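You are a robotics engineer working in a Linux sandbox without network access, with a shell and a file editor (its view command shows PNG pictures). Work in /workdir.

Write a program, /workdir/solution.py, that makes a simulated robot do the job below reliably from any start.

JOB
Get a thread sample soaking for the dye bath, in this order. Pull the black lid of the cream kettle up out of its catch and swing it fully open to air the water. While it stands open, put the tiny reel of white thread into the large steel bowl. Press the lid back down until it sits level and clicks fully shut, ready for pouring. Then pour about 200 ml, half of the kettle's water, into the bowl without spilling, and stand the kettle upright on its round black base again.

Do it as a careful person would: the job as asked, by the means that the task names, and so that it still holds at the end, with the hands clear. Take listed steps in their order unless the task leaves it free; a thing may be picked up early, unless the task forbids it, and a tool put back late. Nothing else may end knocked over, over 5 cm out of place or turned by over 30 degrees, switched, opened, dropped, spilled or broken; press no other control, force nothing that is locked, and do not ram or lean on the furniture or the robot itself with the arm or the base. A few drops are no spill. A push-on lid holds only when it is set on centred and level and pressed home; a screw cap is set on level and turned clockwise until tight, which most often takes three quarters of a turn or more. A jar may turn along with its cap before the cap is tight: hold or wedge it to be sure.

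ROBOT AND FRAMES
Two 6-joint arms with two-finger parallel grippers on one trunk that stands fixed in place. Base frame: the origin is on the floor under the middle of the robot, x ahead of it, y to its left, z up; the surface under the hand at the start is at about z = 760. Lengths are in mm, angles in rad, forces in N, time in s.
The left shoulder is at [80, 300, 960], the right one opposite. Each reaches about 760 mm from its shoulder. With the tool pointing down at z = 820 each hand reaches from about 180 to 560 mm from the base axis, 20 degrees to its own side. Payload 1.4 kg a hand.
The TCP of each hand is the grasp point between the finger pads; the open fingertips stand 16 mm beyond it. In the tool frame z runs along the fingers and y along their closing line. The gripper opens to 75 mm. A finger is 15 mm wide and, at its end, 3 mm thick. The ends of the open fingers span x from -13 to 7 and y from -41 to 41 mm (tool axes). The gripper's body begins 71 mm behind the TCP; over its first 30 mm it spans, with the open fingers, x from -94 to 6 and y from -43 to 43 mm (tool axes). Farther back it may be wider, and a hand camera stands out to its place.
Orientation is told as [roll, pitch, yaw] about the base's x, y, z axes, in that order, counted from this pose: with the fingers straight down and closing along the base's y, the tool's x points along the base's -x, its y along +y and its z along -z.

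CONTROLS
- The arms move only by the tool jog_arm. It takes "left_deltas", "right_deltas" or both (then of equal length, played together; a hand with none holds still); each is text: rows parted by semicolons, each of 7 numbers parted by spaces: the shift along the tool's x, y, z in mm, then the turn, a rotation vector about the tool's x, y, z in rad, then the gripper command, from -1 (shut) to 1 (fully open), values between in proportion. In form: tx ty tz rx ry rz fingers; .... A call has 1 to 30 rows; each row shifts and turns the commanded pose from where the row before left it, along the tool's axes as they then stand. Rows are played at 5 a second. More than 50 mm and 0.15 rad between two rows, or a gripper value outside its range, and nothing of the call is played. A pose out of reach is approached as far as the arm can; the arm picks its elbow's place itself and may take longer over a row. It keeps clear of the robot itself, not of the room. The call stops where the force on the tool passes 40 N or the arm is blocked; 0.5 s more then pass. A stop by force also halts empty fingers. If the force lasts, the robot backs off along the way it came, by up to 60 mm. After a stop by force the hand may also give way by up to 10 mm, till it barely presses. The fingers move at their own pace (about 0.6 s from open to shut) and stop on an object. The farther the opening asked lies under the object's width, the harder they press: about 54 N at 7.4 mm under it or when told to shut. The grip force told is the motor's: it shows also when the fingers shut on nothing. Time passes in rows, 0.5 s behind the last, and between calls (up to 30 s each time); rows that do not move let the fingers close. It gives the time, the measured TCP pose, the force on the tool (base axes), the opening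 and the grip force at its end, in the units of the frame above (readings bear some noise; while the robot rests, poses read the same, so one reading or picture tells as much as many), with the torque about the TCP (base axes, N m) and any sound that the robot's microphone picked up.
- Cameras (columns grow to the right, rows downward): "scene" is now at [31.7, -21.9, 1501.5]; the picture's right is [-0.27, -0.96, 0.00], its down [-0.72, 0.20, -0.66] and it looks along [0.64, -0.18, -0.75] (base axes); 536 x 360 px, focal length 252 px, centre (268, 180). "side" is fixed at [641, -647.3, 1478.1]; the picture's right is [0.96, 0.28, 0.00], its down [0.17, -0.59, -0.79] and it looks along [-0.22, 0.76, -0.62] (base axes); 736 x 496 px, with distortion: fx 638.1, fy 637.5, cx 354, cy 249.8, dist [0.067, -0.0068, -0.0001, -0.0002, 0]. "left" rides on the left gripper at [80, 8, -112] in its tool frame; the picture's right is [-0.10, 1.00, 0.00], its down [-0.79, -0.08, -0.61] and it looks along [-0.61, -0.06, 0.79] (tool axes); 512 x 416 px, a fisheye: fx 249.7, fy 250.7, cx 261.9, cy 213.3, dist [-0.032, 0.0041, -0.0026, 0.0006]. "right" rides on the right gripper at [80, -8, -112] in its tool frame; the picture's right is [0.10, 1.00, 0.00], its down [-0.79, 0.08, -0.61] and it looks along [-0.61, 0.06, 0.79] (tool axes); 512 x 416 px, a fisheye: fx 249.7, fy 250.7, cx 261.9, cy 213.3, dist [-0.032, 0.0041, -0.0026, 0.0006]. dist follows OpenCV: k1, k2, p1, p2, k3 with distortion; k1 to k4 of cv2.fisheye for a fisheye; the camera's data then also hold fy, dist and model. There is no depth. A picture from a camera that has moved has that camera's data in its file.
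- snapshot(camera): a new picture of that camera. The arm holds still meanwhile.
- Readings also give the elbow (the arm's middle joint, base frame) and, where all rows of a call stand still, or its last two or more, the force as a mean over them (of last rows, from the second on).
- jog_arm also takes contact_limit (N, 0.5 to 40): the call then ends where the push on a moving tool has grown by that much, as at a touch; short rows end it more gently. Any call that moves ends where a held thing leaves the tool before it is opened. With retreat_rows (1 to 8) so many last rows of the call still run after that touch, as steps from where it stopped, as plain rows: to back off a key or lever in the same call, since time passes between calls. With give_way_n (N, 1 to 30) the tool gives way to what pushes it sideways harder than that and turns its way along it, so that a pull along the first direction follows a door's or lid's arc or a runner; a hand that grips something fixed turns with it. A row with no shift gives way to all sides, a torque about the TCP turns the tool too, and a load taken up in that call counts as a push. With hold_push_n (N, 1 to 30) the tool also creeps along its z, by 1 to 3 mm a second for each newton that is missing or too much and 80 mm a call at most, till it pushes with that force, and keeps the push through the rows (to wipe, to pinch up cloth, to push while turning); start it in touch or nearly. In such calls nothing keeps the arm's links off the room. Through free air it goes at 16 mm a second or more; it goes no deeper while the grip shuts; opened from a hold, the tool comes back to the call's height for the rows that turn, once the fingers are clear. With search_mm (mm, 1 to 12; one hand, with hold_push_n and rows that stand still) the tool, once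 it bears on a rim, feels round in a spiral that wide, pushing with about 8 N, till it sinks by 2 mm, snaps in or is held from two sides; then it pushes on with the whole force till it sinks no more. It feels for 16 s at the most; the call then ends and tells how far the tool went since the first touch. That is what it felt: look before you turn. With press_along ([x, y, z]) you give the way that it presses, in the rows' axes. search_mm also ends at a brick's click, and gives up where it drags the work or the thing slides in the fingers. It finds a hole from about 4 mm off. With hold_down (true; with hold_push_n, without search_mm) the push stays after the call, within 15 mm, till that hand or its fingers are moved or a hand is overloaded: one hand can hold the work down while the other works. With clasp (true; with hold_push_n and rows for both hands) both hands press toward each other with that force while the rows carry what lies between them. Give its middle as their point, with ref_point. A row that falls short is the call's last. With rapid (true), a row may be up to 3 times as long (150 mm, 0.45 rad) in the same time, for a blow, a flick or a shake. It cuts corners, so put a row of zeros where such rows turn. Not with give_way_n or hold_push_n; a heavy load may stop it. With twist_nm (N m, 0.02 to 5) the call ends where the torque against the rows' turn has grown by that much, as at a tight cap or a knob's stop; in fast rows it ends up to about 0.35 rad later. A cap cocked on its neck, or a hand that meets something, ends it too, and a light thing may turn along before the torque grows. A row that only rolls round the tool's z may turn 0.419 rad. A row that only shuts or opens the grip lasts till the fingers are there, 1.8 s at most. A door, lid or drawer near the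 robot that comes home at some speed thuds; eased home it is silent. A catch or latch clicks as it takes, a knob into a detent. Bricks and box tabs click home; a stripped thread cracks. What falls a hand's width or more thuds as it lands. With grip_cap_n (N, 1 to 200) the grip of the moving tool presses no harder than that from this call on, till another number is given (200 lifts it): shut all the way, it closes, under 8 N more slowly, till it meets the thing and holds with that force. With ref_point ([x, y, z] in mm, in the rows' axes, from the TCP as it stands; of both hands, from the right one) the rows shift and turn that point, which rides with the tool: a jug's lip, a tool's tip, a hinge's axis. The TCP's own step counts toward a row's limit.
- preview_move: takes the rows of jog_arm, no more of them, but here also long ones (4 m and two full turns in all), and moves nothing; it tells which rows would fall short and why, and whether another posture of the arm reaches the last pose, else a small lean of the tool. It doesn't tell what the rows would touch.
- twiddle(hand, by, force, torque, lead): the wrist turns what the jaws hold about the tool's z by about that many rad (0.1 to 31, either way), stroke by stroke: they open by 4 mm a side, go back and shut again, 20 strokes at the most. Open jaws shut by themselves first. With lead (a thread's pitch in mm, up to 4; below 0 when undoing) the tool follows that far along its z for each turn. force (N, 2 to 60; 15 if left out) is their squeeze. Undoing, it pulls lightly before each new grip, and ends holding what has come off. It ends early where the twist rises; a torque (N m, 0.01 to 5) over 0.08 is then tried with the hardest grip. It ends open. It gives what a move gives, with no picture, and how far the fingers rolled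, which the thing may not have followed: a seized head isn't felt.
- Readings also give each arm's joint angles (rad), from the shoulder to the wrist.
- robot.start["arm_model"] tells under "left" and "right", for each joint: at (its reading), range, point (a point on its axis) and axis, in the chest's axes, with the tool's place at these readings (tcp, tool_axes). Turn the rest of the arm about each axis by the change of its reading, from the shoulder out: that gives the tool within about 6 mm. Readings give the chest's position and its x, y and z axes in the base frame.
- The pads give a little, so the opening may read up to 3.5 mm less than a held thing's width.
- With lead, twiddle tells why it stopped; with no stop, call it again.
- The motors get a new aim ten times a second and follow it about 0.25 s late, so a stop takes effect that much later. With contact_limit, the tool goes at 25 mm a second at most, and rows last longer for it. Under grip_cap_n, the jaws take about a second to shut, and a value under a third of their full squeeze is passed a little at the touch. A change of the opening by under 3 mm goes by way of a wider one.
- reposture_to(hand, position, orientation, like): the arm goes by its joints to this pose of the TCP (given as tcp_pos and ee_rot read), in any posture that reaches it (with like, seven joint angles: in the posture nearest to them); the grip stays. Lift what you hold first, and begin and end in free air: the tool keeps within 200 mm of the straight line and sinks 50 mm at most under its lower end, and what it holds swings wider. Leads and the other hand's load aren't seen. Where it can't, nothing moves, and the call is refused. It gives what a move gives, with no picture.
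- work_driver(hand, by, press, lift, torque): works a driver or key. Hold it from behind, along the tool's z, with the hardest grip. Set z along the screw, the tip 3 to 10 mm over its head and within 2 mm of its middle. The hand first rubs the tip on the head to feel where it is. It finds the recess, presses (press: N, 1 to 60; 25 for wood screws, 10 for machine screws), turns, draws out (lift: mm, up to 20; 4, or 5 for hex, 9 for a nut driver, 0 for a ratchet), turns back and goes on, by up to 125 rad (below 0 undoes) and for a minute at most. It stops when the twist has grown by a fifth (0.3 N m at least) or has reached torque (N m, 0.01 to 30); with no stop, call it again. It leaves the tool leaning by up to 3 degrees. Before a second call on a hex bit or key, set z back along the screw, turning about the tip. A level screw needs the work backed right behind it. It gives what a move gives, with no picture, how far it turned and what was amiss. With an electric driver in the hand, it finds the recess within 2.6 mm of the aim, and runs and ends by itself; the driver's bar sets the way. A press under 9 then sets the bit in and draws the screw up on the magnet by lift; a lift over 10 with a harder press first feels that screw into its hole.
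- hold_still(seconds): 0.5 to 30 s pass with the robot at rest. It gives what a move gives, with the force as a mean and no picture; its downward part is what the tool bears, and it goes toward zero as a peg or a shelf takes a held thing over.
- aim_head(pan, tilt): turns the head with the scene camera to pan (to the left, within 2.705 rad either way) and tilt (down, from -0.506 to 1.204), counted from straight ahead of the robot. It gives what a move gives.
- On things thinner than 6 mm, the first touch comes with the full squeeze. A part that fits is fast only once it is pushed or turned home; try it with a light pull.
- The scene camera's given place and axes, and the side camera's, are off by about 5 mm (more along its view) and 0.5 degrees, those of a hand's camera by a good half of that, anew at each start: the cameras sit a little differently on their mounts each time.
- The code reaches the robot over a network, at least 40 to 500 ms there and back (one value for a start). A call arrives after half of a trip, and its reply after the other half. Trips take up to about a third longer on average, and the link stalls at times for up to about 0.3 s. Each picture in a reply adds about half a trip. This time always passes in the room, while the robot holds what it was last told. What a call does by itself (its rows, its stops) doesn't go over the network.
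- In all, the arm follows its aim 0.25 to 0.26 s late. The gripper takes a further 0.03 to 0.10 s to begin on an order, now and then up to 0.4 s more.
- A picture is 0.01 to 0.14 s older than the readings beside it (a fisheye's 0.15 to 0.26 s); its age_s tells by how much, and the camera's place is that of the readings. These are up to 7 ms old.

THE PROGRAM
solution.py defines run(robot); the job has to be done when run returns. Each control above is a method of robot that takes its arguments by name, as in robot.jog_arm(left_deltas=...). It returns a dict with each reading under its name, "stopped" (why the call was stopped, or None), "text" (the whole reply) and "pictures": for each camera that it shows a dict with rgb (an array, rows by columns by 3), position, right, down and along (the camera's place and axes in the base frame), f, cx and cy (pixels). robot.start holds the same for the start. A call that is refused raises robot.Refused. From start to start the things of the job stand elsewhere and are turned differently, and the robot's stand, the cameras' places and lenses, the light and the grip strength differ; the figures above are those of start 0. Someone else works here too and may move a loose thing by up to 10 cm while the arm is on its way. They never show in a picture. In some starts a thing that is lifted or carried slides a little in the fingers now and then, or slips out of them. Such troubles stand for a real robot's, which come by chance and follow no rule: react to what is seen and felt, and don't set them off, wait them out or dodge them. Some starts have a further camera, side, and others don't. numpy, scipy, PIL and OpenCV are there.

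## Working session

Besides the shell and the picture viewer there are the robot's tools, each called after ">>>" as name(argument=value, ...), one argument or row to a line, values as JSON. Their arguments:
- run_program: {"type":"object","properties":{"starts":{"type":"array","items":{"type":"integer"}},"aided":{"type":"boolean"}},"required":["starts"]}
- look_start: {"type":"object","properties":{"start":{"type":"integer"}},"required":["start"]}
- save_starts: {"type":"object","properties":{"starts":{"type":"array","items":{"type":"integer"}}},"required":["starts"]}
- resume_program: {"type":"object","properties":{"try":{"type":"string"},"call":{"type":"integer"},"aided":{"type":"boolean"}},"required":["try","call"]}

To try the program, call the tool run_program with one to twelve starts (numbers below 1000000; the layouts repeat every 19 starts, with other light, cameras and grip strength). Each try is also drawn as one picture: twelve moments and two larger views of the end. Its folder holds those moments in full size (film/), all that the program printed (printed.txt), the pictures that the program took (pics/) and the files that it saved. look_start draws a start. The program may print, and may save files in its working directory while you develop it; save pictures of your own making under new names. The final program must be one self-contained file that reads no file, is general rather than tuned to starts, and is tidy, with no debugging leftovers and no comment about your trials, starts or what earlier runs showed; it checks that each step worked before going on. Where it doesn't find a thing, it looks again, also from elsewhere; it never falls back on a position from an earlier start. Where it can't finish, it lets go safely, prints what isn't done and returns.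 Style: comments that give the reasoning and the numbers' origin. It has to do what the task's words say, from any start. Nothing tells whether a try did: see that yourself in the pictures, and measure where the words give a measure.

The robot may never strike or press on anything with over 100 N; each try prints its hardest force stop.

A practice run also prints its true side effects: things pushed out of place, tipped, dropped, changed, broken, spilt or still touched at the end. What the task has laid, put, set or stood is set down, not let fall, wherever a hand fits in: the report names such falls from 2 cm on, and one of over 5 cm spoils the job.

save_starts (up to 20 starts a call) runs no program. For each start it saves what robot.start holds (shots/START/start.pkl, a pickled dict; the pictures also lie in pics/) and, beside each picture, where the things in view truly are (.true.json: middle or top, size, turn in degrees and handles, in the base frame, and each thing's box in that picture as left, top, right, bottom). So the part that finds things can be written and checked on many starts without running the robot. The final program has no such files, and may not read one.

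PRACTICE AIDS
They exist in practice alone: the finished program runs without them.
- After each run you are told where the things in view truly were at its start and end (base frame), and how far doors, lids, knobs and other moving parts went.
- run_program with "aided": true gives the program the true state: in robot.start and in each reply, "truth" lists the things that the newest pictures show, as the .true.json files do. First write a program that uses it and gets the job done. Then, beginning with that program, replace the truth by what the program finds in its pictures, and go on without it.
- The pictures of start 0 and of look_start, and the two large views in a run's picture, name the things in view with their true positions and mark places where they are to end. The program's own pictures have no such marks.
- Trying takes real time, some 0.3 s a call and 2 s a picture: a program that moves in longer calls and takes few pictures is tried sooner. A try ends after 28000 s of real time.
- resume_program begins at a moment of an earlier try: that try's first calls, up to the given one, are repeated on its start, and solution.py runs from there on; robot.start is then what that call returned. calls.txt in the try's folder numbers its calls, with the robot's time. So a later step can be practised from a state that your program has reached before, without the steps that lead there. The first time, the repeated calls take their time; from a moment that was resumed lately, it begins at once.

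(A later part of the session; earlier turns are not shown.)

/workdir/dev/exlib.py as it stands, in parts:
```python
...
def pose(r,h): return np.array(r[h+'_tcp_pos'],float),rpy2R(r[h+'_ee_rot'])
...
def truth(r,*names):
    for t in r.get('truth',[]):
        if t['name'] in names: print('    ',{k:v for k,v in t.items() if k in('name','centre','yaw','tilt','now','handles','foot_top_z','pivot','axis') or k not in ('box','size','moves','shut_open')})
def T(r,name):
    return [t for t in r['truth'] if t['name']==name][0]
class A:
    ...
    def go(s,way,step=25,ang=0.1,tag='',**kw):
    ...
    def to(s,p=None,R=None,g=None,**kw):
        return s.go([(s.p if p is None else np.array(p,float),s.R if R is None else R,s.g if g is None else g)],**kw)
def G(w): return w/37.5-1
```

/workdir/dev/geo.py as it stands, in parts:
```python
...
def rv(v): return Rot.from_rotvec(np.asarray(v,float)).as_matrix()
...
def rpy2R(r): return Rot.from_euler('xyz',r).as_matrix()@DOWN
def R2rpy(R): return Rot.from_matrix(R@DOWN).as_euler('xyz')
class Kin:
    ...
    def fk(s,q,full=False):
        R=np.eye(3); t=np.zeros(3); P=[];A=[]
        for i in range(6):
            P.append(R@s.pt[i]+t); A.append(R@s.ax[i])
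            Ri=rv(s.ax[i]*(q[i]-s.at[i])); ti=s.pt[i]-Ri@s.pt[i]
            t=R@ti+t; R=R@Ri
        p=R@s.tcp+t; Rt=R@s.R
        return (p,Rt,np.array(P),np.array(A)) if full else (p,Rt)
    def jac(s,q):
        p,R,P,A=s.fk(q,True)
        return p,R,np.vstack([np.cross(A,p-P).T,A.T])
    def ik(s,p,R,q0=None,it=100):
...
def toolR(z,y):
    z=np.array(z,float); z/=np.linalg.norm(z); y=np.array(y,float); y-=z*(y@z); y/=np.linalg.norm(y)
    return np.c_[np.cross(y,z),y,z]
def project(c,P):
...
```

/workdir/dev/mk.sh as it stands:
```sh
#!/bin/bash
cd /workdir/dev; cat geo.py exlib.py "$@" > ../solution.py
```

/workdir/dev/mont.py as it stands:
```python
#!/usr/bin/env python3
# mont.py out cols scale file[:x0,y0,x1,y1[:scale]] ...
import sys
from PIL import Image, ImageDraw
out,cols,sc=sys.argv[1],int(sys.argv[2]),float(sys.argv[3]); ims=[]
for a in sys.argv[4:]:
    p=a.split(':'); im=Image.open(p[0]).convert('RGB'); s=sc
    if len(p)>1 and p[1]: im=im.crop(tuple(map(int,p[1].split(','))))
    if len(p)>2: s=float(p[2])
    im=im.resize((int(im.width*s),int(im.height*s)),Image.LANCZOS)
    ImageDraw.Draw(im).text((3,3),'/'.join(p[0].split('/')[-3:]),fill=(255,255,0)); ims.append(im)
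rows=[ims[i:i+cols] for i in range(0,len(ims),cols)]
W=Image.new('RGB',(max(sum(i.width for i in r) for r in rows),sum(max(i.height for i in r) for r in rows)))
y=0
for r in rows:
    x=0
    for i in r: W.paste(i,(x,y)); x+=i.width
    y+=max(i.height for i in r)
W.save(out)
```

>>> run_program(
  starts=[6,5,10],
  aided=true,
)

```text
start 6: the program ran to its end; ended at 20 s after 17 calls; force stops 0; side effects: kettle is still touched; picture: runs/003_start6/film.png
truly, at the start (base frame, mm): kettle lid middle [561.0, -193.0, 975.0], turned to -0.0 degrees (shut 0.0, open 82.0); thread spool middle [413.0, 156.0, 781.0], turned 133.0 degrees; dye bowl middle [603.0, 82.0, 822.0], turned 83.0 degrees; kettle middle [560.0, -221.0, 874.0], turned -90.0 degrees; kettle switch middle [463.0, -245.0, 798.0], turned to 0.0 degrees (shut 0.0, open 14.0); kettle base cord middle [569.0, -318.0, 769.0]; kettle plug middle [540.0, -430.0, 781.0], turned -90.0 degrees; kettle base middle [560.0, -190.0, 771.0], turned -90.0 degrees; ball winder core middle [740.0, -230.0, 807.0], turned -90.0 degrees; taut yarn hank middle [676.0, 550.0, 813.0], turned -90.0 degrees; ball winder core middle [800.0, -310.0, 807.0], turned -90.0 degrees
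truly, at the end (base frame, mm): kettle lid middle [569.0, -196.0, 980.0], turned to -0.0 degrees (shut 0.0, open 82.0); thread spool middle [413.0, 156.0, 781.0], turned 133.0 degrees; dye bowl middle [603.0, 82.0, 822.0], turned 83.0 degrees; kettle middle [567.0, -224.0, 879.0], turned -77.0 degrees; kettle base cord middle [569.0, -318.0, 769.0]; kettle switch middle [473.0, -269.0, 810.0], turned to 0.0 degrees (shut 0.0, open 14.0); kettle plug middle [540.0, -430.0, 781.0], turned -90.0 degrees; kettle base middle [560.0, -190.0, 771.0], turned -90.0 degrees; ball winder core middle [740.0, -230.0, 807.0], turned -90.0 degrees; ball winder core middle [800.0, -310.0, 807.0], turned -90.0 degrees; empty spool middle [800.0, -90.0, 811.0], turned -90.0 degrees; full spool middle [870.0, -160.0, 811.0], turned -90.0 degrees; ball winder crank middle [660.0, -670.0, 823.0], turned to 0.0 degrees (shut 0.0, open 360.0); ball winder chuck middle [810.0, -598.0, 811.0], turned to 0.0 degrees (shut 0.0, open 360.0); taut yarn hank middle [676.0, 550.0, 813.0], turned -90.0 degrees; empty spool middle [820.0, -10.0, 811.0], turned -90.0 degrees
truly, parts that move: kettle lid turns from 0 (shut) to 82 (open) degrees: -0 at the start, -0 to -0 on the way, -0 at the end; kettle switch turns from 0 (shut) to 14 (open) degrees: 0 at the start, 0 to 0 on the way, 0 at the end; ball winder crank turns from 0 (shut) to 360 (open) degrees: 0 at the start, 0 to 0 on the way, 0 at the end; ball winder chuck turns from 0 (shut) to 360 (open) degrees: 0 at the start, 0 to 0 on the way, 0 at the end
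95.6, -297.6, 917.9] [0.005, 0.016, 0.008] F [-1.8, -0.2, -2.4] T [0.01, -0.05, 0.03] open 75.0 0.1 stop None []
      cmd [ 397.3 -297.6  922.5] [0.   0.   0.01] []
pre t 4.6 [492.8, -316.5, 907.3] [-0.003, -1.368, 0.006] F [0.5, -0.4, 4.8] T [0.01, 0.14, 0.0] open 55.0 0.1 stop None []
      cmd [ 491.53 -318.    903.55] [ 0.   -1.36  0.  ] []
in t 7.0 [588.3, -318.5, 889.9] [0.003, -1.383, 0.0] F [-6.8, -1.0, 3.0] T [0.02, -0.27, 0.12] open 55.0 0.1 stop None []
      cmd [ 589.34 -318.    882.76] [ 0.   -1.36  0.  ] []
shut t 8.4 [589.5, -313.8, 888.8] [-0.049, -1.379, 0.068] F [-2.8, 0.6, 2.4] T [-0.22, -0.13, -0.01] open 22.9 54.3 stop None []
      cmd [ 589.34 -318.    882.76] [ 0.   -1.36  0.  ] []
     {'name': 'kettle', 'centre': [575.0, -222.0, 874.0], 'yaw': -71.0, 'tilt': 0, 'foot_top_z': [776.0, 972.0], 'handles': [[606.0, -310.0, 889.0]]}
lift t 9.8 [589.2, -314.4, 890.2] [-0.066, -1.361, 0.084] F [-3.2, -0.3, -2.3] T [-0.28, -0.32, 0.08] open 22.9 54.4 stop None []
      cmd [ 589.34 -318.    897.76] [ 0.   -1.36  0.  ] []
     {'name': 'kettle', 'centre': [575.0, -222.0, 874.0], 'yaw': -71.0, 'tilt': 0, 'foot_top_z': [776.0, 972.0], 'handles': [[605.0, -311.0, 889.0]]}
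lift t 11.2 [585.0, -315.3, 891.6] [-0.061, -1.323, 0.073] F [5.0, 0.0, -9.9] T [-0.33, -0.88, 0.01] open 22.9 53.3 stop None []
      cmd [ 589.34 -318.    912.76] [ 0.   -1.36  0.  ] []
     {'name': 'kettle', 'centre': [574.0, -222.0, 875.0], 'yaw': -73.0, 'tilt': 1, 'foot_top_z': [775.0, 974.0], 'handles': [[600.0, -312.0, 889.0]]}
lift t 12.6 [579.4, -315.9, 893.1] [-0.056, -1.279, 0.065] F [1.8, 0.3, -9.7] T [-0.37, -0.81, -0.09] open 22.9 54.1 stop None []
      cmd [ 589.34 -318.    927.76] [ 0.   -1.36  0.  ] []
     {'name': 'kettle', 'centre': [571.0, -222.0, 876.0], 'yaw': -76.0, 'tilt': 2, 'foot_top_z': [775.0, 978.0], 'handles': [[594.0, -312.0, 891.0]]}
lift t 14.0 [574.8, -317.6, 895.8] [-0.057, -1.239, 0.059] F [2.3, 0.3, -13.6] T [-0.39, -0.85, -0.13] open 22.9 54.1 stop None []
      cmd [ 589.34 -318.    942.76] [ 0.   -1.36  0.  ] []
     {'name': 'kettle', 'centre': [567.0, -223.0, 879.0], 'yaw': -77.0, 'tilt': 4, 'foot_top_z': [774.0, 983.0], 'handles': [[589.0, -315.0, 893.0]]}
hold t 19.8 [574.6, -317.8, 895.5] [-0.057, -1.236, 0.059] F [1.6, 0.8, -9.9] T [-0.4, -0.8, -0.1] open 22.9 53.9 stop None []
     {'name': 'kettle', 'centre': [567.0, -224.0, 879.0], 'yaw': -77.0, 'tilt': 4, 'foot_top_z': [774.0, 983.0], 'handles': [[589.0, -315.0, 893.0]]}

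start 5: the program ran to its end; ended at 24 s after 17 calls; force stops 0; side effects: kettle is still touched; picture: runs/003_start5/film.png
truly, at the start (base frame, mm): kettle lid middle [511.0, -93.0, 975.0], turned to -0.0 degrees (shut 0.0, open 82.0); thread spool middle [373.0, 356.0, 781.0], turned 101.0 degrees; dye bowl middle [514.0, 181.0, 822.0], turned 178.0 degrees; kettle middle [510.0, -121.0, 874.0], turned -90.0 degrees; kettle plug middle [490.0, -330.0, 781.0], turned -90.0 degrees; kettle switch middle [413.0, -145.0, 798.0], turned to 0.0 degrees (shut 0.0, open 14.0); kettle base cord middle [519.0, -218.0, 769.0]; kettle base middle [510.0, -90.0, 771.0], turned -90.0 degrees; ball winder crank middle [610.0, -570.0, 823.0], turned to 0.0 degrees (shut 0.0, open 360.0); ball winder core middle [690.0, -130.0, 807.0], turned -90.0 degrees; ball winder core middle [750.0, -210.0, 807.0], turned -90.0 degrees; ball winder chuck middle [760.0, -498.0, 811.0], turned to 0.0 degrees (shut 0.0, open 360.0)
truly, at the end (base frame, mm): kettle lid middle [508.0, -100.0, 977.0], turned to -0.0 degrees (shut 0.0, open 82.0); thread spool middle [373.0, 356.0, 781.0], turned 101.0 degrees; dye bowl middle [514.0, 181.0, 822.0], turned 178.0 degrees; kettle middle [501.0, -129.0, 877.0], turned -97.0 degrees; kettle base cord middle [519.0, -218.0, 769.0]; kettle plug middle [490.0, -330.0, 781.0], turned -90.0 degrees; kettle switch middle [400.0, -142.0, 804.0], turned to -0.0 degrees (shut 0.0, open 14.0); kettle base middle [510.0, -91.0, 772.0], turned -90.0 degrees; ball winder core middle [690.0, -130.0, 807.0], turned -90.0 degrees; ball winder core middle [750.0, -210.0, 807.0], turned -90.0 degrees; empty spool middle [750.0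, 10.0, 811.0], turned -90.0 degrees; full spool middle [820.0, -60.0, 811.0], turned -90.0 degrees; ball winder crank middle [610.0, -570.0, 823.0], turned to 0.0 degrees (shut 0.0, open 360.0); ball winder chuck middle [760.0, -498.0, 811.0], turned to 0.0 degrees (shut 0.0, open 360.0); empty spool middle [770.0, 90.0, 811.0], turned -90.0 degrees
truly, parts that move: kettle lid turns from 0 (shut) to 82 (open) degrees: -0 at the start, -0 to -0 on the way, -0 at the end; kettle switch turns from 0 (shut) to 14 (open) degrees: 0 at the start, 0 to 0 on the way, -0 at the end; ball winder crank turns from 0 (shut) to 360 (open) degrees: 0 at the start, 0 to 0 on the way, 0 at the end; ball winder chuck turns from 0 (shut) to 360 (open) degrees: 0 at the start, 0 to 0 on the way, 0 at the end
 t 1.1 [395.9, -302.5, 919.1] [-0.007, 0.009, 0.0] F [0.0, -1.1, -2.0] T [-0.02, -0.06, 0.04] open 75.1 0.1 stop None []
      cmd [ 398.1 -302.8  924.6] [-0.01 -0.   -0.  ] []
pre t 4.7 [442.7, -217.3, 906.4] [0.042, -1.36, -0.037] F [-0.2, -0.5, 2.9] T [0.0, 0.09, 0.02] open 54.9 0.0 stop None []
      cmd [ 441.53 -218.    903.55] [ 0.   -1.36  0.  ] []
in t 6.7 [509.8, -216.3, 893.3] [0.038, -1.373, -0.047] F [-3.8, -0.1, 2.3] T [0.08, -0.1, -0.04] open 54.9 0.1 stop None []
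      cmd [ 510. -218.  889.] [ 0.   -1.36  0.  ] []
shut t 8.9 [509.7, -215.9, 892.0] [-0.168, -1.365, 0.18] F [-2.5, 1.1, 2.4] T [-0.42, 0.0, -0.08] open 22.0 58.7 stop None []
      cmd [ 510. -218.  889.] [ 0.   -1.36  0.  ] []
     {'name': 'kettle', 'centre': [509.0, -124.0, 875.0], 'yaw': -90.0, 'tilt': 1, 'foot_top_z': [775.0, 974.0], 'handles': [[510.0, -218.0, 888.0]]}
lift t 10.8 [507.6, -216.4, 893.5] [-0.187, -1.337, 0.199] F [1.6, 1.1, -5.4] T [-0.47, -0.28, -0.11] open 22.0 58.8 stop None []
      cmd [ 510. -218.  904.] [ 0.   -1.36  0.  ] []
     {'name': 'kettle', 'centre': [508.0, -125.0, 874.0], 'yaw': -91.0, 'tilt': 1, 'foot_top_z': [775.0, 973.0], 'handles': [[507.0, -219.0, 888.0]]}
lift t 12.6 [502.4, -218.5, 894.5] [-0.192, -1.286, 0.201] F [2.9, 2.1, -8.2] T [-0.5, -0.27, -0.28] open 22.0 58.7 stop None []
      cmd [ 510. -218.  919.] [ 0.   -1.36  0.  ] []
     {'name': 'kettle', 'centre': [507.0, -127.0, 874.0], 'yaw': -93.0, 'tilt': 0, 'foot_top_z': [776.0, 972.0], 'handles': [[501.0, -221.0, 889.0]]}
lift t 14.4 [496.8, -219.2, 896.3] [-0.183, -1.241, 0.192] F [4.7, 2.5, -11.0] T [-0.55, -0.35, -0.4] open 22.0 57.9 stop None []
      cmd [ 510. -218.  934.] [ 0.   -1.36  0.  ] []
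     {'name': 'kettle', 'centre': [504.0, -128.0, 875.0], 'yaw': -96.0, 'tilt': 1, 'foot_top_z': [776.0, 974.0], 'handles': [[495.0, -221.0, 890.0]]}
lift t 16.3 [492.6, -219.6, 899.4] [-0.19, -1.204, 0.202] F [4.3, 2.7, -10.8] T [-0.59, -0.33, -0.42] open 22.1 58.3 stop None []
      cmd [ 510. -218.  949.] [ 0.   -1.36  0.  ] []
     {'name': 'kettle', 'centre': [501.0, -129.0, 877.0], 'yaw': -97.0, 'tilt': 2, 'foot_top_z': [775.0, 978.0], 'handles': [[490.0, -222.0, 893.0]]}
hold t 22.5 [492.5, -219.6, 899.3] [-0.19, -1.203, 0.202] F [3.9, 3.3, -11.5] T [-0.51, -0.23, -0.29] open 22.1 58.3 stop None []
     {'name': 'kettle', 'centre': [501.0, -129.0, 877.0], 'yaw': -97.0, 'tilt': 2, 'foot_top_z': [775.0, 978.0], 'handles': [[490.0, -222.0, 893.0]]}

start 10: the program ran to its end; ended at 21 s after 17 calls; force stops 0; side effects: kettle is still touched; picture: runs/003_start10/film.png
truly, at the start (base frame, mm): kettle lid middle [561.0, -143.0, 975.0], turned to -0.0 degrees (shut 0.0, open 82.0); thread spool middle [387.0, 154.0, 781.0], turned -9.0 degrees; dye bowl middle [571.0, 110.0, 822.0], turned -96.0 degrees; kettle middle [560.0, -171.0, 874.0], turned -90.0 degrees; kettle switch middle [463.0, -195.0, 798.0], turned to 0.0 degrees (shut 0.0, open 14.0); kettle plug middle [540.0, -380.0, 781.0], turned -90.0 degrees; kettle base cord middle [569.0, -268.0, 769.0]; kettle base middle [560.0, -140.0, 771.0], turned -90.0 degrees; ball winder core middle [740.0, -180.0, 807.0], turned -90.0 degrees; ball winder core middle [800.0, -260.0, 807.0], turned -90.0 degrees; ball winder crank middle [660.0, -620.0, 823.0], turned to 0.0 degrees (shut 0.0, open 360.0); taut yarn hank middle [676.0, 600.0, 813.0], turned -90.0 degrees
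truly, at the end (base frame, mm): kettle lid middle [567.0, -151.0, 979.0], turned to -0.0 degrees (shut 0.0, open 82.0); thread spool middle [387.0, 154.0, 781.0], turned -9.0 degrees; dye bowl middle [571.0, 110.0, 822.0], turned -96.0 degrees; kettle middle [568.0, -178.0, 879.0], turned -71.0 degrees; kettle base top [560.0, -140.0, 777.0], turned 0.0 degrees; kettle base cord middle [569.0, -268.0, 769.0]; kettle switch middle [480.0, -234.0, 810.0], turned to -0.0 degrees (shut 0.0, open 14.0); kettle plug middle [540.0, -380.0, 781.0], turned -90.0 degrees; kettle base middle [560.0, -140.0, 771.0], turned -90.0 degrees; ball winder core middle [740.0, -180.0, 807.0], turned -90.0 degrees; ball winder core middle [800.0, -260.0, 807.0], turned -90.0 degrees; empty spool middle [800.0, -40.0, 811.0], turned -90.0 degrees; full spool middle [870.0, -110.0, 811.0], turned -90.0 degrees; ball winder chuck middle [810.0, -548.0, 811.0], turned to 0.0 degrees (shut 0.0, open 360.0); ball winder crank middle [660.0, -620.0, 823.0], turned to 0.0 degrees (shut 0.0, open 360.0); empty spool middle [820.0, 40.0, 811.0], turned -90.0 degrees
truly, parts that move: kettle lid turns from 0 (shut) to 82 (open) degrees: -0 at the start, -0 to -0 on the way, -0 at the end; kettle switch turns from 0 (shut) to 14 (open) degrees: 0 at the start, 0 to 0 on the way, -0 at the end; ball winder crank turns from 0 (shut) to 360 (open) degrees: 0 at the start, 0 to 0 on the way, 0 at the end; ball winder chuck turns from 0 (shut) to 360 (open) degrees: 0 at the start, 0 to 0 on the way, 0 at the end
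, 919.7] [0.007, 0.004, -0.002] F [-0.3, -0.4, -2.2] T [-0.04, -0.07, -0.01] open 75.0 0.0 stop None []
      cmd [ 399.6 -301.   924.7] [ 0.01 -0.01 -0.  ] []
pre t 4.6 [492.1, -268.7, 906.8] [0.023, -1.365, -0.016] F [-1.4, -0.4, 5.7] T [0.04, 0.16, 0.01] open 55.2 0.1 stop None []
      cmd [ 491.53 -268.    903.55] [ 0.   -1.36  0.  ] []
in t 7.2 [602.9, -265.9, 888.2] [0.033, -1.388, -0.028] F [-11.8, -0.8, 4.4] T [0.21, -0.38, 0.24] open 54.9 0.1 stop None []
      cmd [ 604.02 -268.    879.64] [ 0.   -1.36  0.  ] []
shut t 8.7 [603.1, -261.4, 887.1] [-0.094, -1.38, 0.123] F [-4.0, 0.7, 3.2] T [-0.38, 0.23, -0.04] open 23.0 53.9 stop None []
      cmd [ 604.02 -268.    879.64] [ 0.   -1.36  0.  ] []
     {'name': 'kettle', 'centre': [577.0, -172.0, 874.0], 'yaw': -67.0, 'tilt': 1, 'foot_top_z': [775.0, 974.0], 'handles': [[614.0, -258.0, 888.0]]}
lift t 10.2 [602.8, -261.4, 888.9] [-0.122, -1.359, 0.15] F [2.4, 2.7, -4.9] T [-0.41, -0.31, -0.07] open 23.0 53.6 stop None []
      cmd [ 604.02 -268.    894.64] [ 0.   -1.36  0.  ] []
     {'name': 'kettle', 'centre': [577.0, -172.0, 874.0], 'yaw': -67.0, 'tilt': 1, 'foot_top_z': [775.0, 974.0], 'handles': [[614.0, -259.0, 888.0]]}
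lift t 11.7 [598.9, -262.7, 889.8] [-0.147, -1.319, 0.174] F [0.5, 1.5, -5.6] T [-0.43, -0.49, 0.01] open 23.0 53.7 stop None []
      cmd [ 604.02 -268.    909.64] [ 0.   -1.36  0.  ] []
     {'name': 'kettle', 'centre': [575.0, -173.0, 874.0], 'yaw': -69.0, 'tilt': 0, 'foot_top_z': [776.0, 972.0], 'handles': [[609.0, -260.0, 889.0]]}
lift t 13.1 [594.7, -265.5, 891.4] [-0.129, -1.285, 0.145] F [4.0, 2.1, -7.4] T [-0.41, -0.89, -0.07] open 23.0 53.9 stop None []
      cmd [ 604.02 -268.    924.64] [ 0.   -1.36  0.  ] []
     {'name': 'kettle', 'centre': [573.0, -175.0, 876.0], 'yaw': -70.0, 'tilt': 2, 'foot_top_z': [774.0, 977.0], 'handles': [[605.0, -263.0, 890.0]]}
lift t 14.6 [589.8, -268.2, 894.1] [-0.132, -1.244, 0.138] F [0.3, 1.6, -11.9] T [-0.48, -0.9, -0.09] open 23.0 54.0 stop None []
      cmd [ 604.02 -268.    939.64] [ 0.   -1.36  0.  ] []
     {'name': 'kettle', 'centre': [568.0, -178.0, 878.0], 'yaw': -71.0, 'tilt': 4, 'foot_top_z': [773.0, 983.0], 'handles': [[600.0, -266.0, 892.0]]}
hold t 20.5 [589.9, -268.5, 894.1] [-0.133, -1.241, 0.136] F [1.1, 2.1, -10.1] T [-0.43, -0.81, -0.09] open 23.0 53.9 stop None []
     {'name': 'kettle', 'centre': [568.0, -178.0, 879.0], 'yaw': -71.0, 'tilt': 4, 'foot_top_z': [773.0, 984.0], 'handles': [[600.0, -267.0, 892.0]]}
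```

```bash
cd /workdir/runs; ls 003_start6/pics 003_start5/pics | grep png | tr '\n' ' '; /workdir/dev/mont.py /tmp/a.png 3 1 003_start6/pics/0*[1-9]_right.png 003_start6/pics/0*[1-9]_side.png:100,100,420,420:1.3  003_start5/pics/0*[1-9]_right.png 003_start5/pics/0*[1-9]_side.png:100,130,400,430:1.4
```

```text
000_left.png 000_right.png 000_scene.png 000_side.png 005_right.png 007_scene.png 009_scene.png 011_scene.png 013_scene.png 015_scene.png 018_right.png 019_side.png 000_left.png 000_right.png 000_scene.png 000_side.png 005_right.png 007_scene.png 009_scene.png 011_scene.png 013_scene.png 015_scene.png 018_right.png 019_side.png Traceback (most recent call last):
  File "/workdir/dev/mont.py", line 7, in <module>
    p=a.split(':'); im=Image.open(p[0]).convert('RGB'); s=sc
                       ~~~~~~~~~~^^^^^^
    fp = builtins.open(filename, "rb")
FileNotFoundError: [Errno 2] No such file or directory: '003_start6/pics/0*[1-9]_side.png'
```

View /tmp/a.png

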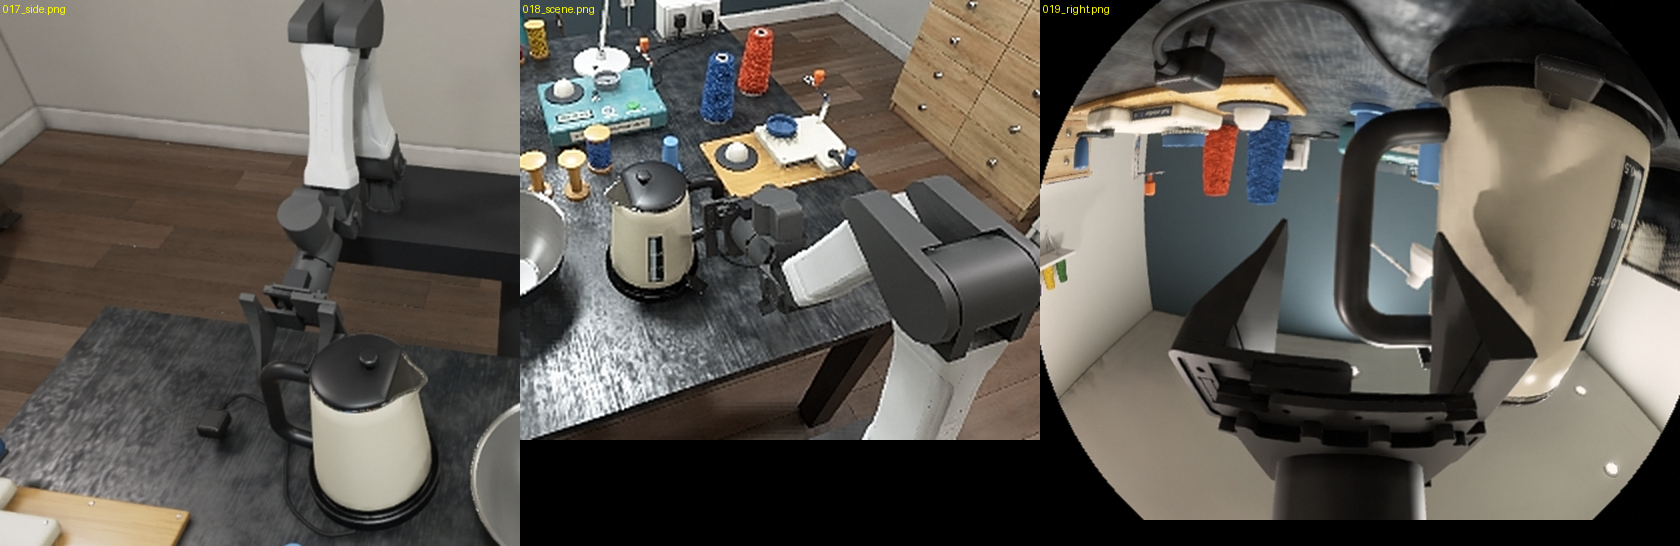

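```bash
cd /workdir/runs; /workdir/dev/mont.py /tmp/a.png 3 1 003_start6/pics/005_right.png 003_start6/pics/018_right.png 003_start6/pics/019_side.png:100,100,420,420:1.3  003_start5/pics/005_right.png 003_start5/pics/018_right.png 003_start5/pics/019_side.png:100,130,400,430:1.4
```

```text
(no output)
```

View /tmp/a.png

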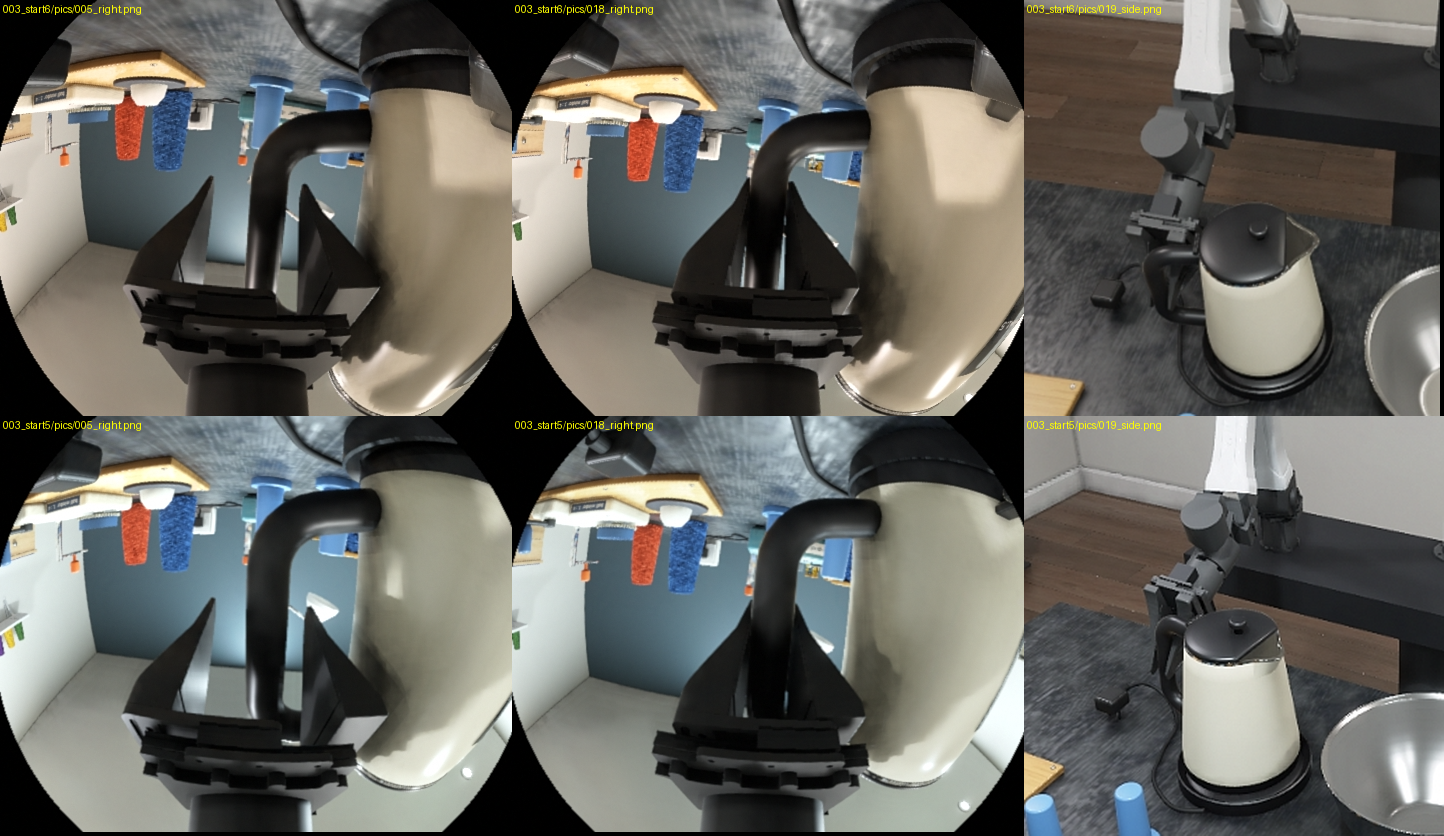

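```bash
cd /workdir/dev && cat >> geo.py <<'EOF'
def rays(c,uv):
    uv=np.atleast_2d(np.asarray(uv,float)); x=(uv[:,0]-c['cx'])/c['f']; y=(uv[:,1]-c['cy'])/c.get('fy',c['f']); m=c.get('model')
    if m=='fisheye':
        k=c['dist']; td=np.hypot(x,y)+1e-9; th=td.copy()
        for _ in range(8): th=td/(1+k[0]*th**2+k[1]*th**4+k[2]*th**6+k[3]*th**8)
        d=np.c_[np.sin(th)*x/td,np.sin(th)*y/td,np.cos(th)]
    else:
        if m=='radial':
            k=c['dist']; x0,y0=x,y
            for _ in range(8):
                r2=x*x+y*y; dd=1+k[0]*r2+k[1]*r2**2; x,y=x0/dd,y0/dd
        d=np.c_[x,y,np.ones_like(x)]; d/=np.linalg.norm(d,axis=1)[:,None]
    return d@np.array([c['right'],c['down'],c['along']])
EOF
python3 - <<'EOF'
from geo import *
import pickle
np.set_printoptions(precision=3,suppress=True)
for s in (6,5,0):
  d=pickle.load(open(f'../shots/{s}/start.pkl','rb'))
  for h in ('right','left'):
    c=dict(d['pictures'][h]); p=np.array(d[h+'_tcp_pos']);R=rpy2R(d[h+'_ee_rot'])
    c['position']=R.T@(c['position']-p)
    for k in('right','down','along'): c[k]=R.T@c[k]
    print(s,h,c['position'],c['right'],c['down'],c['along'],c['f'],c['cx'],c['cy'],c['dist'])
    if s==6 and h=='right':
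      for uv,y in [((317.6,185.6),37.5),((313.6,316),37.5),((350,276),37.5),((196,175),-37.5),((152,283),-37.5),((189,295),-37.5)]:
        r=rays(c,uv)[0]; print('  ',uv,c['position']+r*(y-c['position'][1])/r[1])
      print(project(c,[[0,0,0],[0,37.5,16],[0,-37.5,16],[-13,37.5,16],[7,37.5,16],[-13,-37.5,16],[7,-37.5,16]]))
EOF
./mont.py /tmp/a.png 3 3 ../shots/0/pics/000_side.png:290,20,470,200 ../shots/7/pics/000_side.png:320,0,500,180 ../shots/8/pics/000_side.png:20,150,220,350:2.7
```

```text
6 right [  80.486   -8.618 -111.644] [ 0.099  0.995 -0.   ] [-0.786  0.078 -0.614] [-0.611  0.061  0.79 ] 249.7 261.9 213.3 [-0.032  0.004 -0.003  0.001]
   (317.6, 185.6) [-1.865 37.5   30.023]
   (313.6, 316) [-54.868  37.5   -37.068]
   (350, 276) [  1.774  37.5   -48.976]
   (196, 175) [ 13.974 -37.5     3.199]
   (152, 283) [ 15.647 -37.5   -68.545]
   (189, 295) [-37.759 -37.5   -37.63 ]
[[262.877 204.922]
 [322.313 194.866]
 [201.539 184.71 ]
 [317.664 211.327]
 [324.903 185.396]
 [202.318 202.084]
 [201.184 174.697]]
6 left [  80.185    8.668 -112.583] [-0.096  0.995 -0.   ] [-0.785 -0.076 -0.614] [-0.612 -0.058  0.789] 249.7 261.9 213.3 [-0.032  0.004 -0.003  0.001]
5 right [  79.544   -6.78  -111.454] [ 0.098  0.995 -0.002] [-0.787  0.076 -0.612] [-0.609  0.062  0.791] 249.7 261.9 213.3 [-0.032  0.004 -0.003  0.001]
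5 left [  80.074    6.96  -112.68 ] [-0.099  0.995 -0.003] [-0.786 -0.079 -0.613] [-0.61  -0.058  0.791] 249.7 261.9 213.3 [-0.032  0.004 -0.003  0.001]
0 right [  79.603   -7.097 -111.385] [0.099 0.995 0.   ] [-0.787  0.078 -0.612] [-0.609  0.06   0.791] 249.7 261.9 213.3 [-0.032  0.004 -0.003  0.001]
0 left [  80.198    6.999 -112.757] [-0.097  0.995  0.001] [-0.788 -0.077 -0.612] [-0.609 -0.06   0.791] 249.7 261.9 213.3 [-0.032  0.004 -0.003  0.001]
```

View /tmp/a.png

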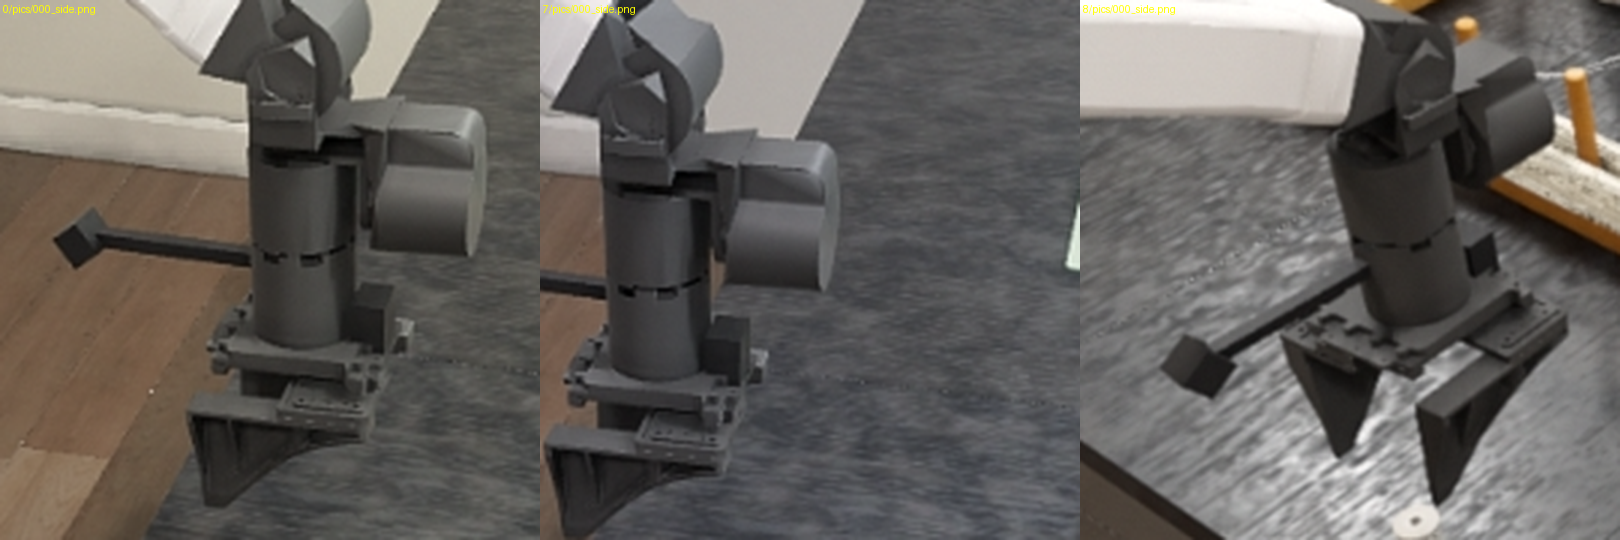

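```bash
cd /workdir/dev && python3 - <<'EOF'
from geo import *
import pickle
np.set_printoptions(precision=3,suppress=True)
d=pickle.load(open('../shots/5/start.pkl','rb')); k=Kin(d['arm_model']['right'])
an=np.radians(12); z=np.array([np.cos(an),0,-np.sin(an)]); R1=toolR(z,[0,1,0])
for pm,rm,pc,F,T in [([492.5,-219.6,899.3],[-0.19,-1.203,0.202],[510,-218,949],[3.9,3.3,-11.5],[-0.51,-0.23,-0.29]),([589.9,-268.5,894.1],[-0.133,-1.241,0.136],[604.02,-268,939.64],[1.1,2.1,-10.1],[-0.43,-0.81,-0.09]),([574.6,-317.8,895.5],[-0.057,-1.236,0.059],[589.34,-318,942.76],[1.6,.8,-9.9],[-.4,-.8,-.1])]:
    qm,_=k.ik(np.array(pm),rpy2R(rm),[0,.5,2.3,-1,1.57,0]); qc,_=k.ik(np.array(pc),R1,qm)
    p,R,J=k.jac(qm); tau=J.T@np.r_[np.array(F)/1000,T]
    print(qm-qc,tau,tau/(qm-qc))
EOF
cat > e3.py <<'EOF'
KP=np.array([80,80,80,10,10,10.])
def comp(k,p,R,com,W,q0):
    q,e=k.ik(p,R,q0); _,_,J=k.jac(q); F=np.array([0,0,-W])
    tau=J.T@np.r_[F/1000,np.cross(R@com,F)/1000]
    return k.fk(q-tau/KP)+(q,e)
def run(robot):
    a=A(robot,'right'); k=Kin(robot.start['arm_model']['right'])
    K=T(robot.start,'kettle'); H=np.array(K['handles'][0]); B=np.array(T(robot.start,'kettle base')['centre']); bowl=np.array(T(robot.start,'dye bowl')['centre'])
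    an=np.radians(10); z=np.array([np.cos(an),0,-np.sin(an)]); R1=toolR(z,[0,1,0])
    H=H+[0,-4,-12]
    a.to(a.p+[0,0,40])
    a.to(H-70*z,R1,G(55),tag='pre')
    a.to(H+5*z,tag='in',step=12)
    r=a.to(g=-1,tag='shut')
    robot.snapshot(camera='right')
    p0,R0=pose(r,'right'); q=np.array(r['right_joint angles'])[[0,1,3,4,5,6]]
    com=R0.T@(np.r_[B[:2]-[0,8],850]-p0); W=10.5
    way=[comp(k,p0,R0,com,W*f,q)[:2]+(-1,) for f in (0.3,0.6,1)]
    r=a.go(way,step=8,ang=0.04,tag='load'); print(r['right_joint angles'],q)
    r=robot.snapshot(camera='scene'); truth(r,'kettle')
    way=[comp(k,p0+[0,0,h],R0,com,W,q)[:2]+(-1,) for h in (20,40,70,100)]
    r=a.go(way,step=10,tag='lift'); print(r['right_joint angles'],comp(k,p0+[0,0,100],R0,com,W,q)[2], p0+[0,0,100],R2rpy(R0))
    r=robot.snapshot(camera='right'); r=robot.snapshot(camera='scene'); truth(r,'kettle')
    lip=R0.T@(np.r_[B[:2]+[0,78],970]-p0)
    L0=p0+[0,0,100]+R0@lip
    last=0
    for ang,L in [(30,[bowl[0],bowl[1]-110,1080]),(50,[bowl[0],bowl[1]-80,1010]),(62,[bowl[0],bowl[1]-60,965]),(68,[bowl[0],bowl[1]-60,945]),(72,[bowl[0],bowl[1]-60,935]),(75,[bowl[0],bowl[1]-60,930]),(78,[bowl[0],bowl[1]-60,930]),(81,[bowl[0],bowl[1]-60,930])]:
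        way=[];L=np.array(L,float)
        n=max(2,int((ang-last)/3))
        for f in np.linspace(0,1,n+1)[1:]:
            R=rv([-np.radians(last+(ang-last)*f),0,0])@R0; p=L0+(L-L0)*f-R@lip
            pc,Rc,q,e=comp(k,p,R,com,W,q); way.append((pc,Rc,-1))
        L0=L;last=ang
        r=a.go(way,step=15,ang=0.04,tag=f'tilt{ang}'); print(np.array(r['right_joint angles'])[[0,1,3,4,5,6]]-q,e,p)
        r=robot.hold_still(seconds=2); print([l for l in r['text'].split('\n') if 'sound' in l or 'hear' in l])
        r=robot.snapshot(camera='side'); r=robot.snapshot(camera='scene'); truth(r,'kettle','dye bowl')
    r=robot.snapshot(camera='right')
EOF
./mk.sh e3.py
```

```text
[ 0.009  0.058  0.023  0.076 -0.002 -0.029] [ 0.824  4.443  2.634  1.659 -0.223 -0.199] [ 89.897  77.038 112.916  21.779 109.981   6.915]
[ 0.006  0.05   0.026  0.042  0.008 -0.033] [ 0.988  4.304  2.769  1.226 -0.153 -0.264] [156.12   86.236 104.934  29.433 -19.845   8.088]
[ 0.003  0.053  0.028  0.045  0.006 -0.024] [ 0.34   3.981  2.518  1.098  0.094 -0.301] [117.671  75.814  90.754  24.624  16.788  12.446]
```

>>> run_program(
  starts=[6],
  aided=true,
)

```text
start 6: the program ran to its end; ended at 77 s after 43 calls; force stops 0; side effects: kettle tipped; kettle is still touched; picture: runs/004_start6/film.png
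truly, at the start (base frame, mm): kettle lid middle [561.0, -193.0, 975.0], turned to -0.0 degrees (shut 0.0, open 82.0); thread spool middle [413.0, 156.0, 781.0], turned 133.0 degrees; dye bowl middle [603.0, 82.0, 822.0], turned 83.0 degrees; kettle middle [560.0, -221.0, 874.0], turned -90.0 degrees; kettle switch middle [463.0, -245.0, 798.0], turned to 0.0 degrees (shut 0.0, open 14.0); kettle base cord middle [569.0, -318.0, 769.0]; kettle plug middle [540.0, -430.0, 781.0], turned -90.0 degrees; kettle base middle [560.0, -190.0, 771.0], turned -90.0 degrees; ball winder core middle [740.0, -230.0, 807.0], turned -90.0 degrees; taut yarn hank middle [676.0, 550.0, 813.0], turned -90.0 degrees; ball winder core middle [800.0, -310.0, 807.0], turned -90.0 degrees
truly, at the end (base frame, mm): kettle lid middle [589.0, 14.0, 957.0], turned to -0.0 degrees (shut 0.0, open 82.0); thread spool middle [413.0, 156.0, 781.0], turned 133.0 degrees; dye bowl middle [600.0, 92.0, 822.0], turned 88.0 degrees; kettle middle [595.0, -89.0, 976.0], turned -41.0 degrees; kettle base top [560.0, -190.0, 777.0], turned 0.0 degrees; kettle switch middle [504.0, -172.0, 1002.0], turned to -0.0 degrees (shut 0.0, open 14.0); empty spool middle [800.0, -90.0, 811.0], turned -90.0 degrees; kettle base middle [560.0, -190.0, 771.0], turned -90.0 degrees; ball winder core middle [740.0, -230.0, 807.0], turned -90.0 degrees; empty spool middle [820.0, -10.0, 811.0], turned -90.0 degrees; full spool middle [870.0, -160.0, 811.0], turned -90.0 degrees; kettle base cord middle [569.0, -318.0, 769.0]; taut yarn hank middle [676.0, 550.0, 813.0], turned -90.0 degrees; ball winder core middle [800.0, -310.0, 807.0], turned -90.0 degrees; kettle plug middle [540.0, -430.0, 781.0], turned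 -90.0 degrees
truly, parts that move: kettle lid turns from 0 (shut) to 82 (open) degrees: -0 at the start, -0 to -0 on the way, -0 at the end; kettle switch turns from 0 (shut) to 14 (open) degrees: 0 at the start, 0 to 0 on the way, -0 at the end; ball winder crank turns from 0 (shut) to 360 (open) degrees: 0 at the start, 0 to 0 on the way, 0 at the end; ball winder chuck turns from 0 (shut) to 360 (open) degrees: 0 at the start, 0 to 0 on the way, 0 at the end
name': 'dye bowl', 'centre': [603.0, 81.0, 826.0], 'yaw': 84.0, 'tilt': 4, 'foot_top_z': [752.0, 900.0]}
     {'name': 'kettle', 'centre': [591.0, -108.0, 963.0], 'yaw': -71.0, 'tilt': 76, 'foot_top_z': [827.0, 1099.0], 'handles': [[599.0, -116.0, 1057.0]]}
tilt75 t 61.8 [598.7, -121.9, 1085.1] [-1.48, -0.215, 1.391] F [-0.1, -2.3, -9.0] T [0.01, -0.33, 0.17] open 20.7 53.7 stop stopped in row 10 (right hand): the arm was blocked; the commanded pose is now the measured one []
      cmd [ 598.7 -121.9 1085.1] [-1.48 -0.21  1.39] ['stops so far: 8', 'stopped in row 10 (right hand): the arm was blocked; the commanded pose is now the measured one']
[ 0.   -0.01  0.06  0.    0.    0.01] 3.691536281378176e-05 [ 606.   -120.2  1105.99]
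[]
     {'name': 'dye bowl', 'centre': [602.0, 84.0, 826.0], 'yaw': 86.0, 'tilt': 4, 'foot_top_z': [752.0, 899.0]}
     {'name': 'kettle', 'centre': [593.0, -103.0, 965.0], 'yaw': -65.0, 'tilt': 79, 'foot_top_z': [832.0, 1098.0], 'handles': [[601.0, -107.0, 1060.0]]}
tilt78 t 67.7 [601.2, -110.9, 1088.6] [-1.487, -0.157, 1.398] F [-1.5, -2.2, -8.4] T [0.01, -0.35, 0.14] open 20.6 54.4 stop stopped in row 9 (right hand): the arm was blocked; the commanded pose is now the measured one []
      cmd [ 601.2 -110.9 1088.6] [-1.49 -0.16  1.4 ] ['stops so far: 9', 'stopped in row 9 (right hand): the arm was blocked; the commanded pose is now the measured one']
[ 0.01  0.    0.06 -0.   -0.    0.01] 4.655286389603012e-05 [ 606.   -110.79 1113.19]
[]
     {'name': 'dye bowl', 'centre': [600.0, 89.0, 825.0], 'yaw': 87.0, 'tilt': 3, 'foot_top_z': [755.0, 895.0]}
     {'name': 'kettle', 'centre': [595.0, -97.0, 969.0], 'yaw': -57.0, 'tilt': 82, 'foot_top_z': [840.0, 1098.0], 'handles': [[604.0, -95.0, 1064.0]]}
tilt81 t 73.6 [601.8, -98.9, 1093.3] [-1.496, -0.106, 1.405] F [0.5, -0.2, -11.2] T [0.12, -0.49, 0.05] open 20.6 54.0 stop stopped in row 9 (right hand): the arm was blocked; the commanded pose is now the measured one []
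      cmd [ 601.8  -98.9 1093.3] [-1.5  -0.11  1.4 ] ['stops so far: 10', 'stopped in row 9 (right hand): the arm was blocked; the commanded pose is now the measured one']
[ 0.01  0.01  0.06 -0.01 -0.    0.01] 5.1945784909623806e-05 [ 606.   -101.02 1119.89]
[]
     {'name': 'dye bowl', 'centre': [600.0, 92.0, 822.0], 'yaw': 88.0, 'tilt': 0, 'foot_top_z': [760.0, 885.0]}
     {'name': 'kettle', 'centre': [595.0, -89.0, 976.0], 'yaw': -41.0, 'tilt': 85, 'foot_top_z': [851.0, 1100.0], 'handles': [[603.0, -82.0, 1070.0]]}
```

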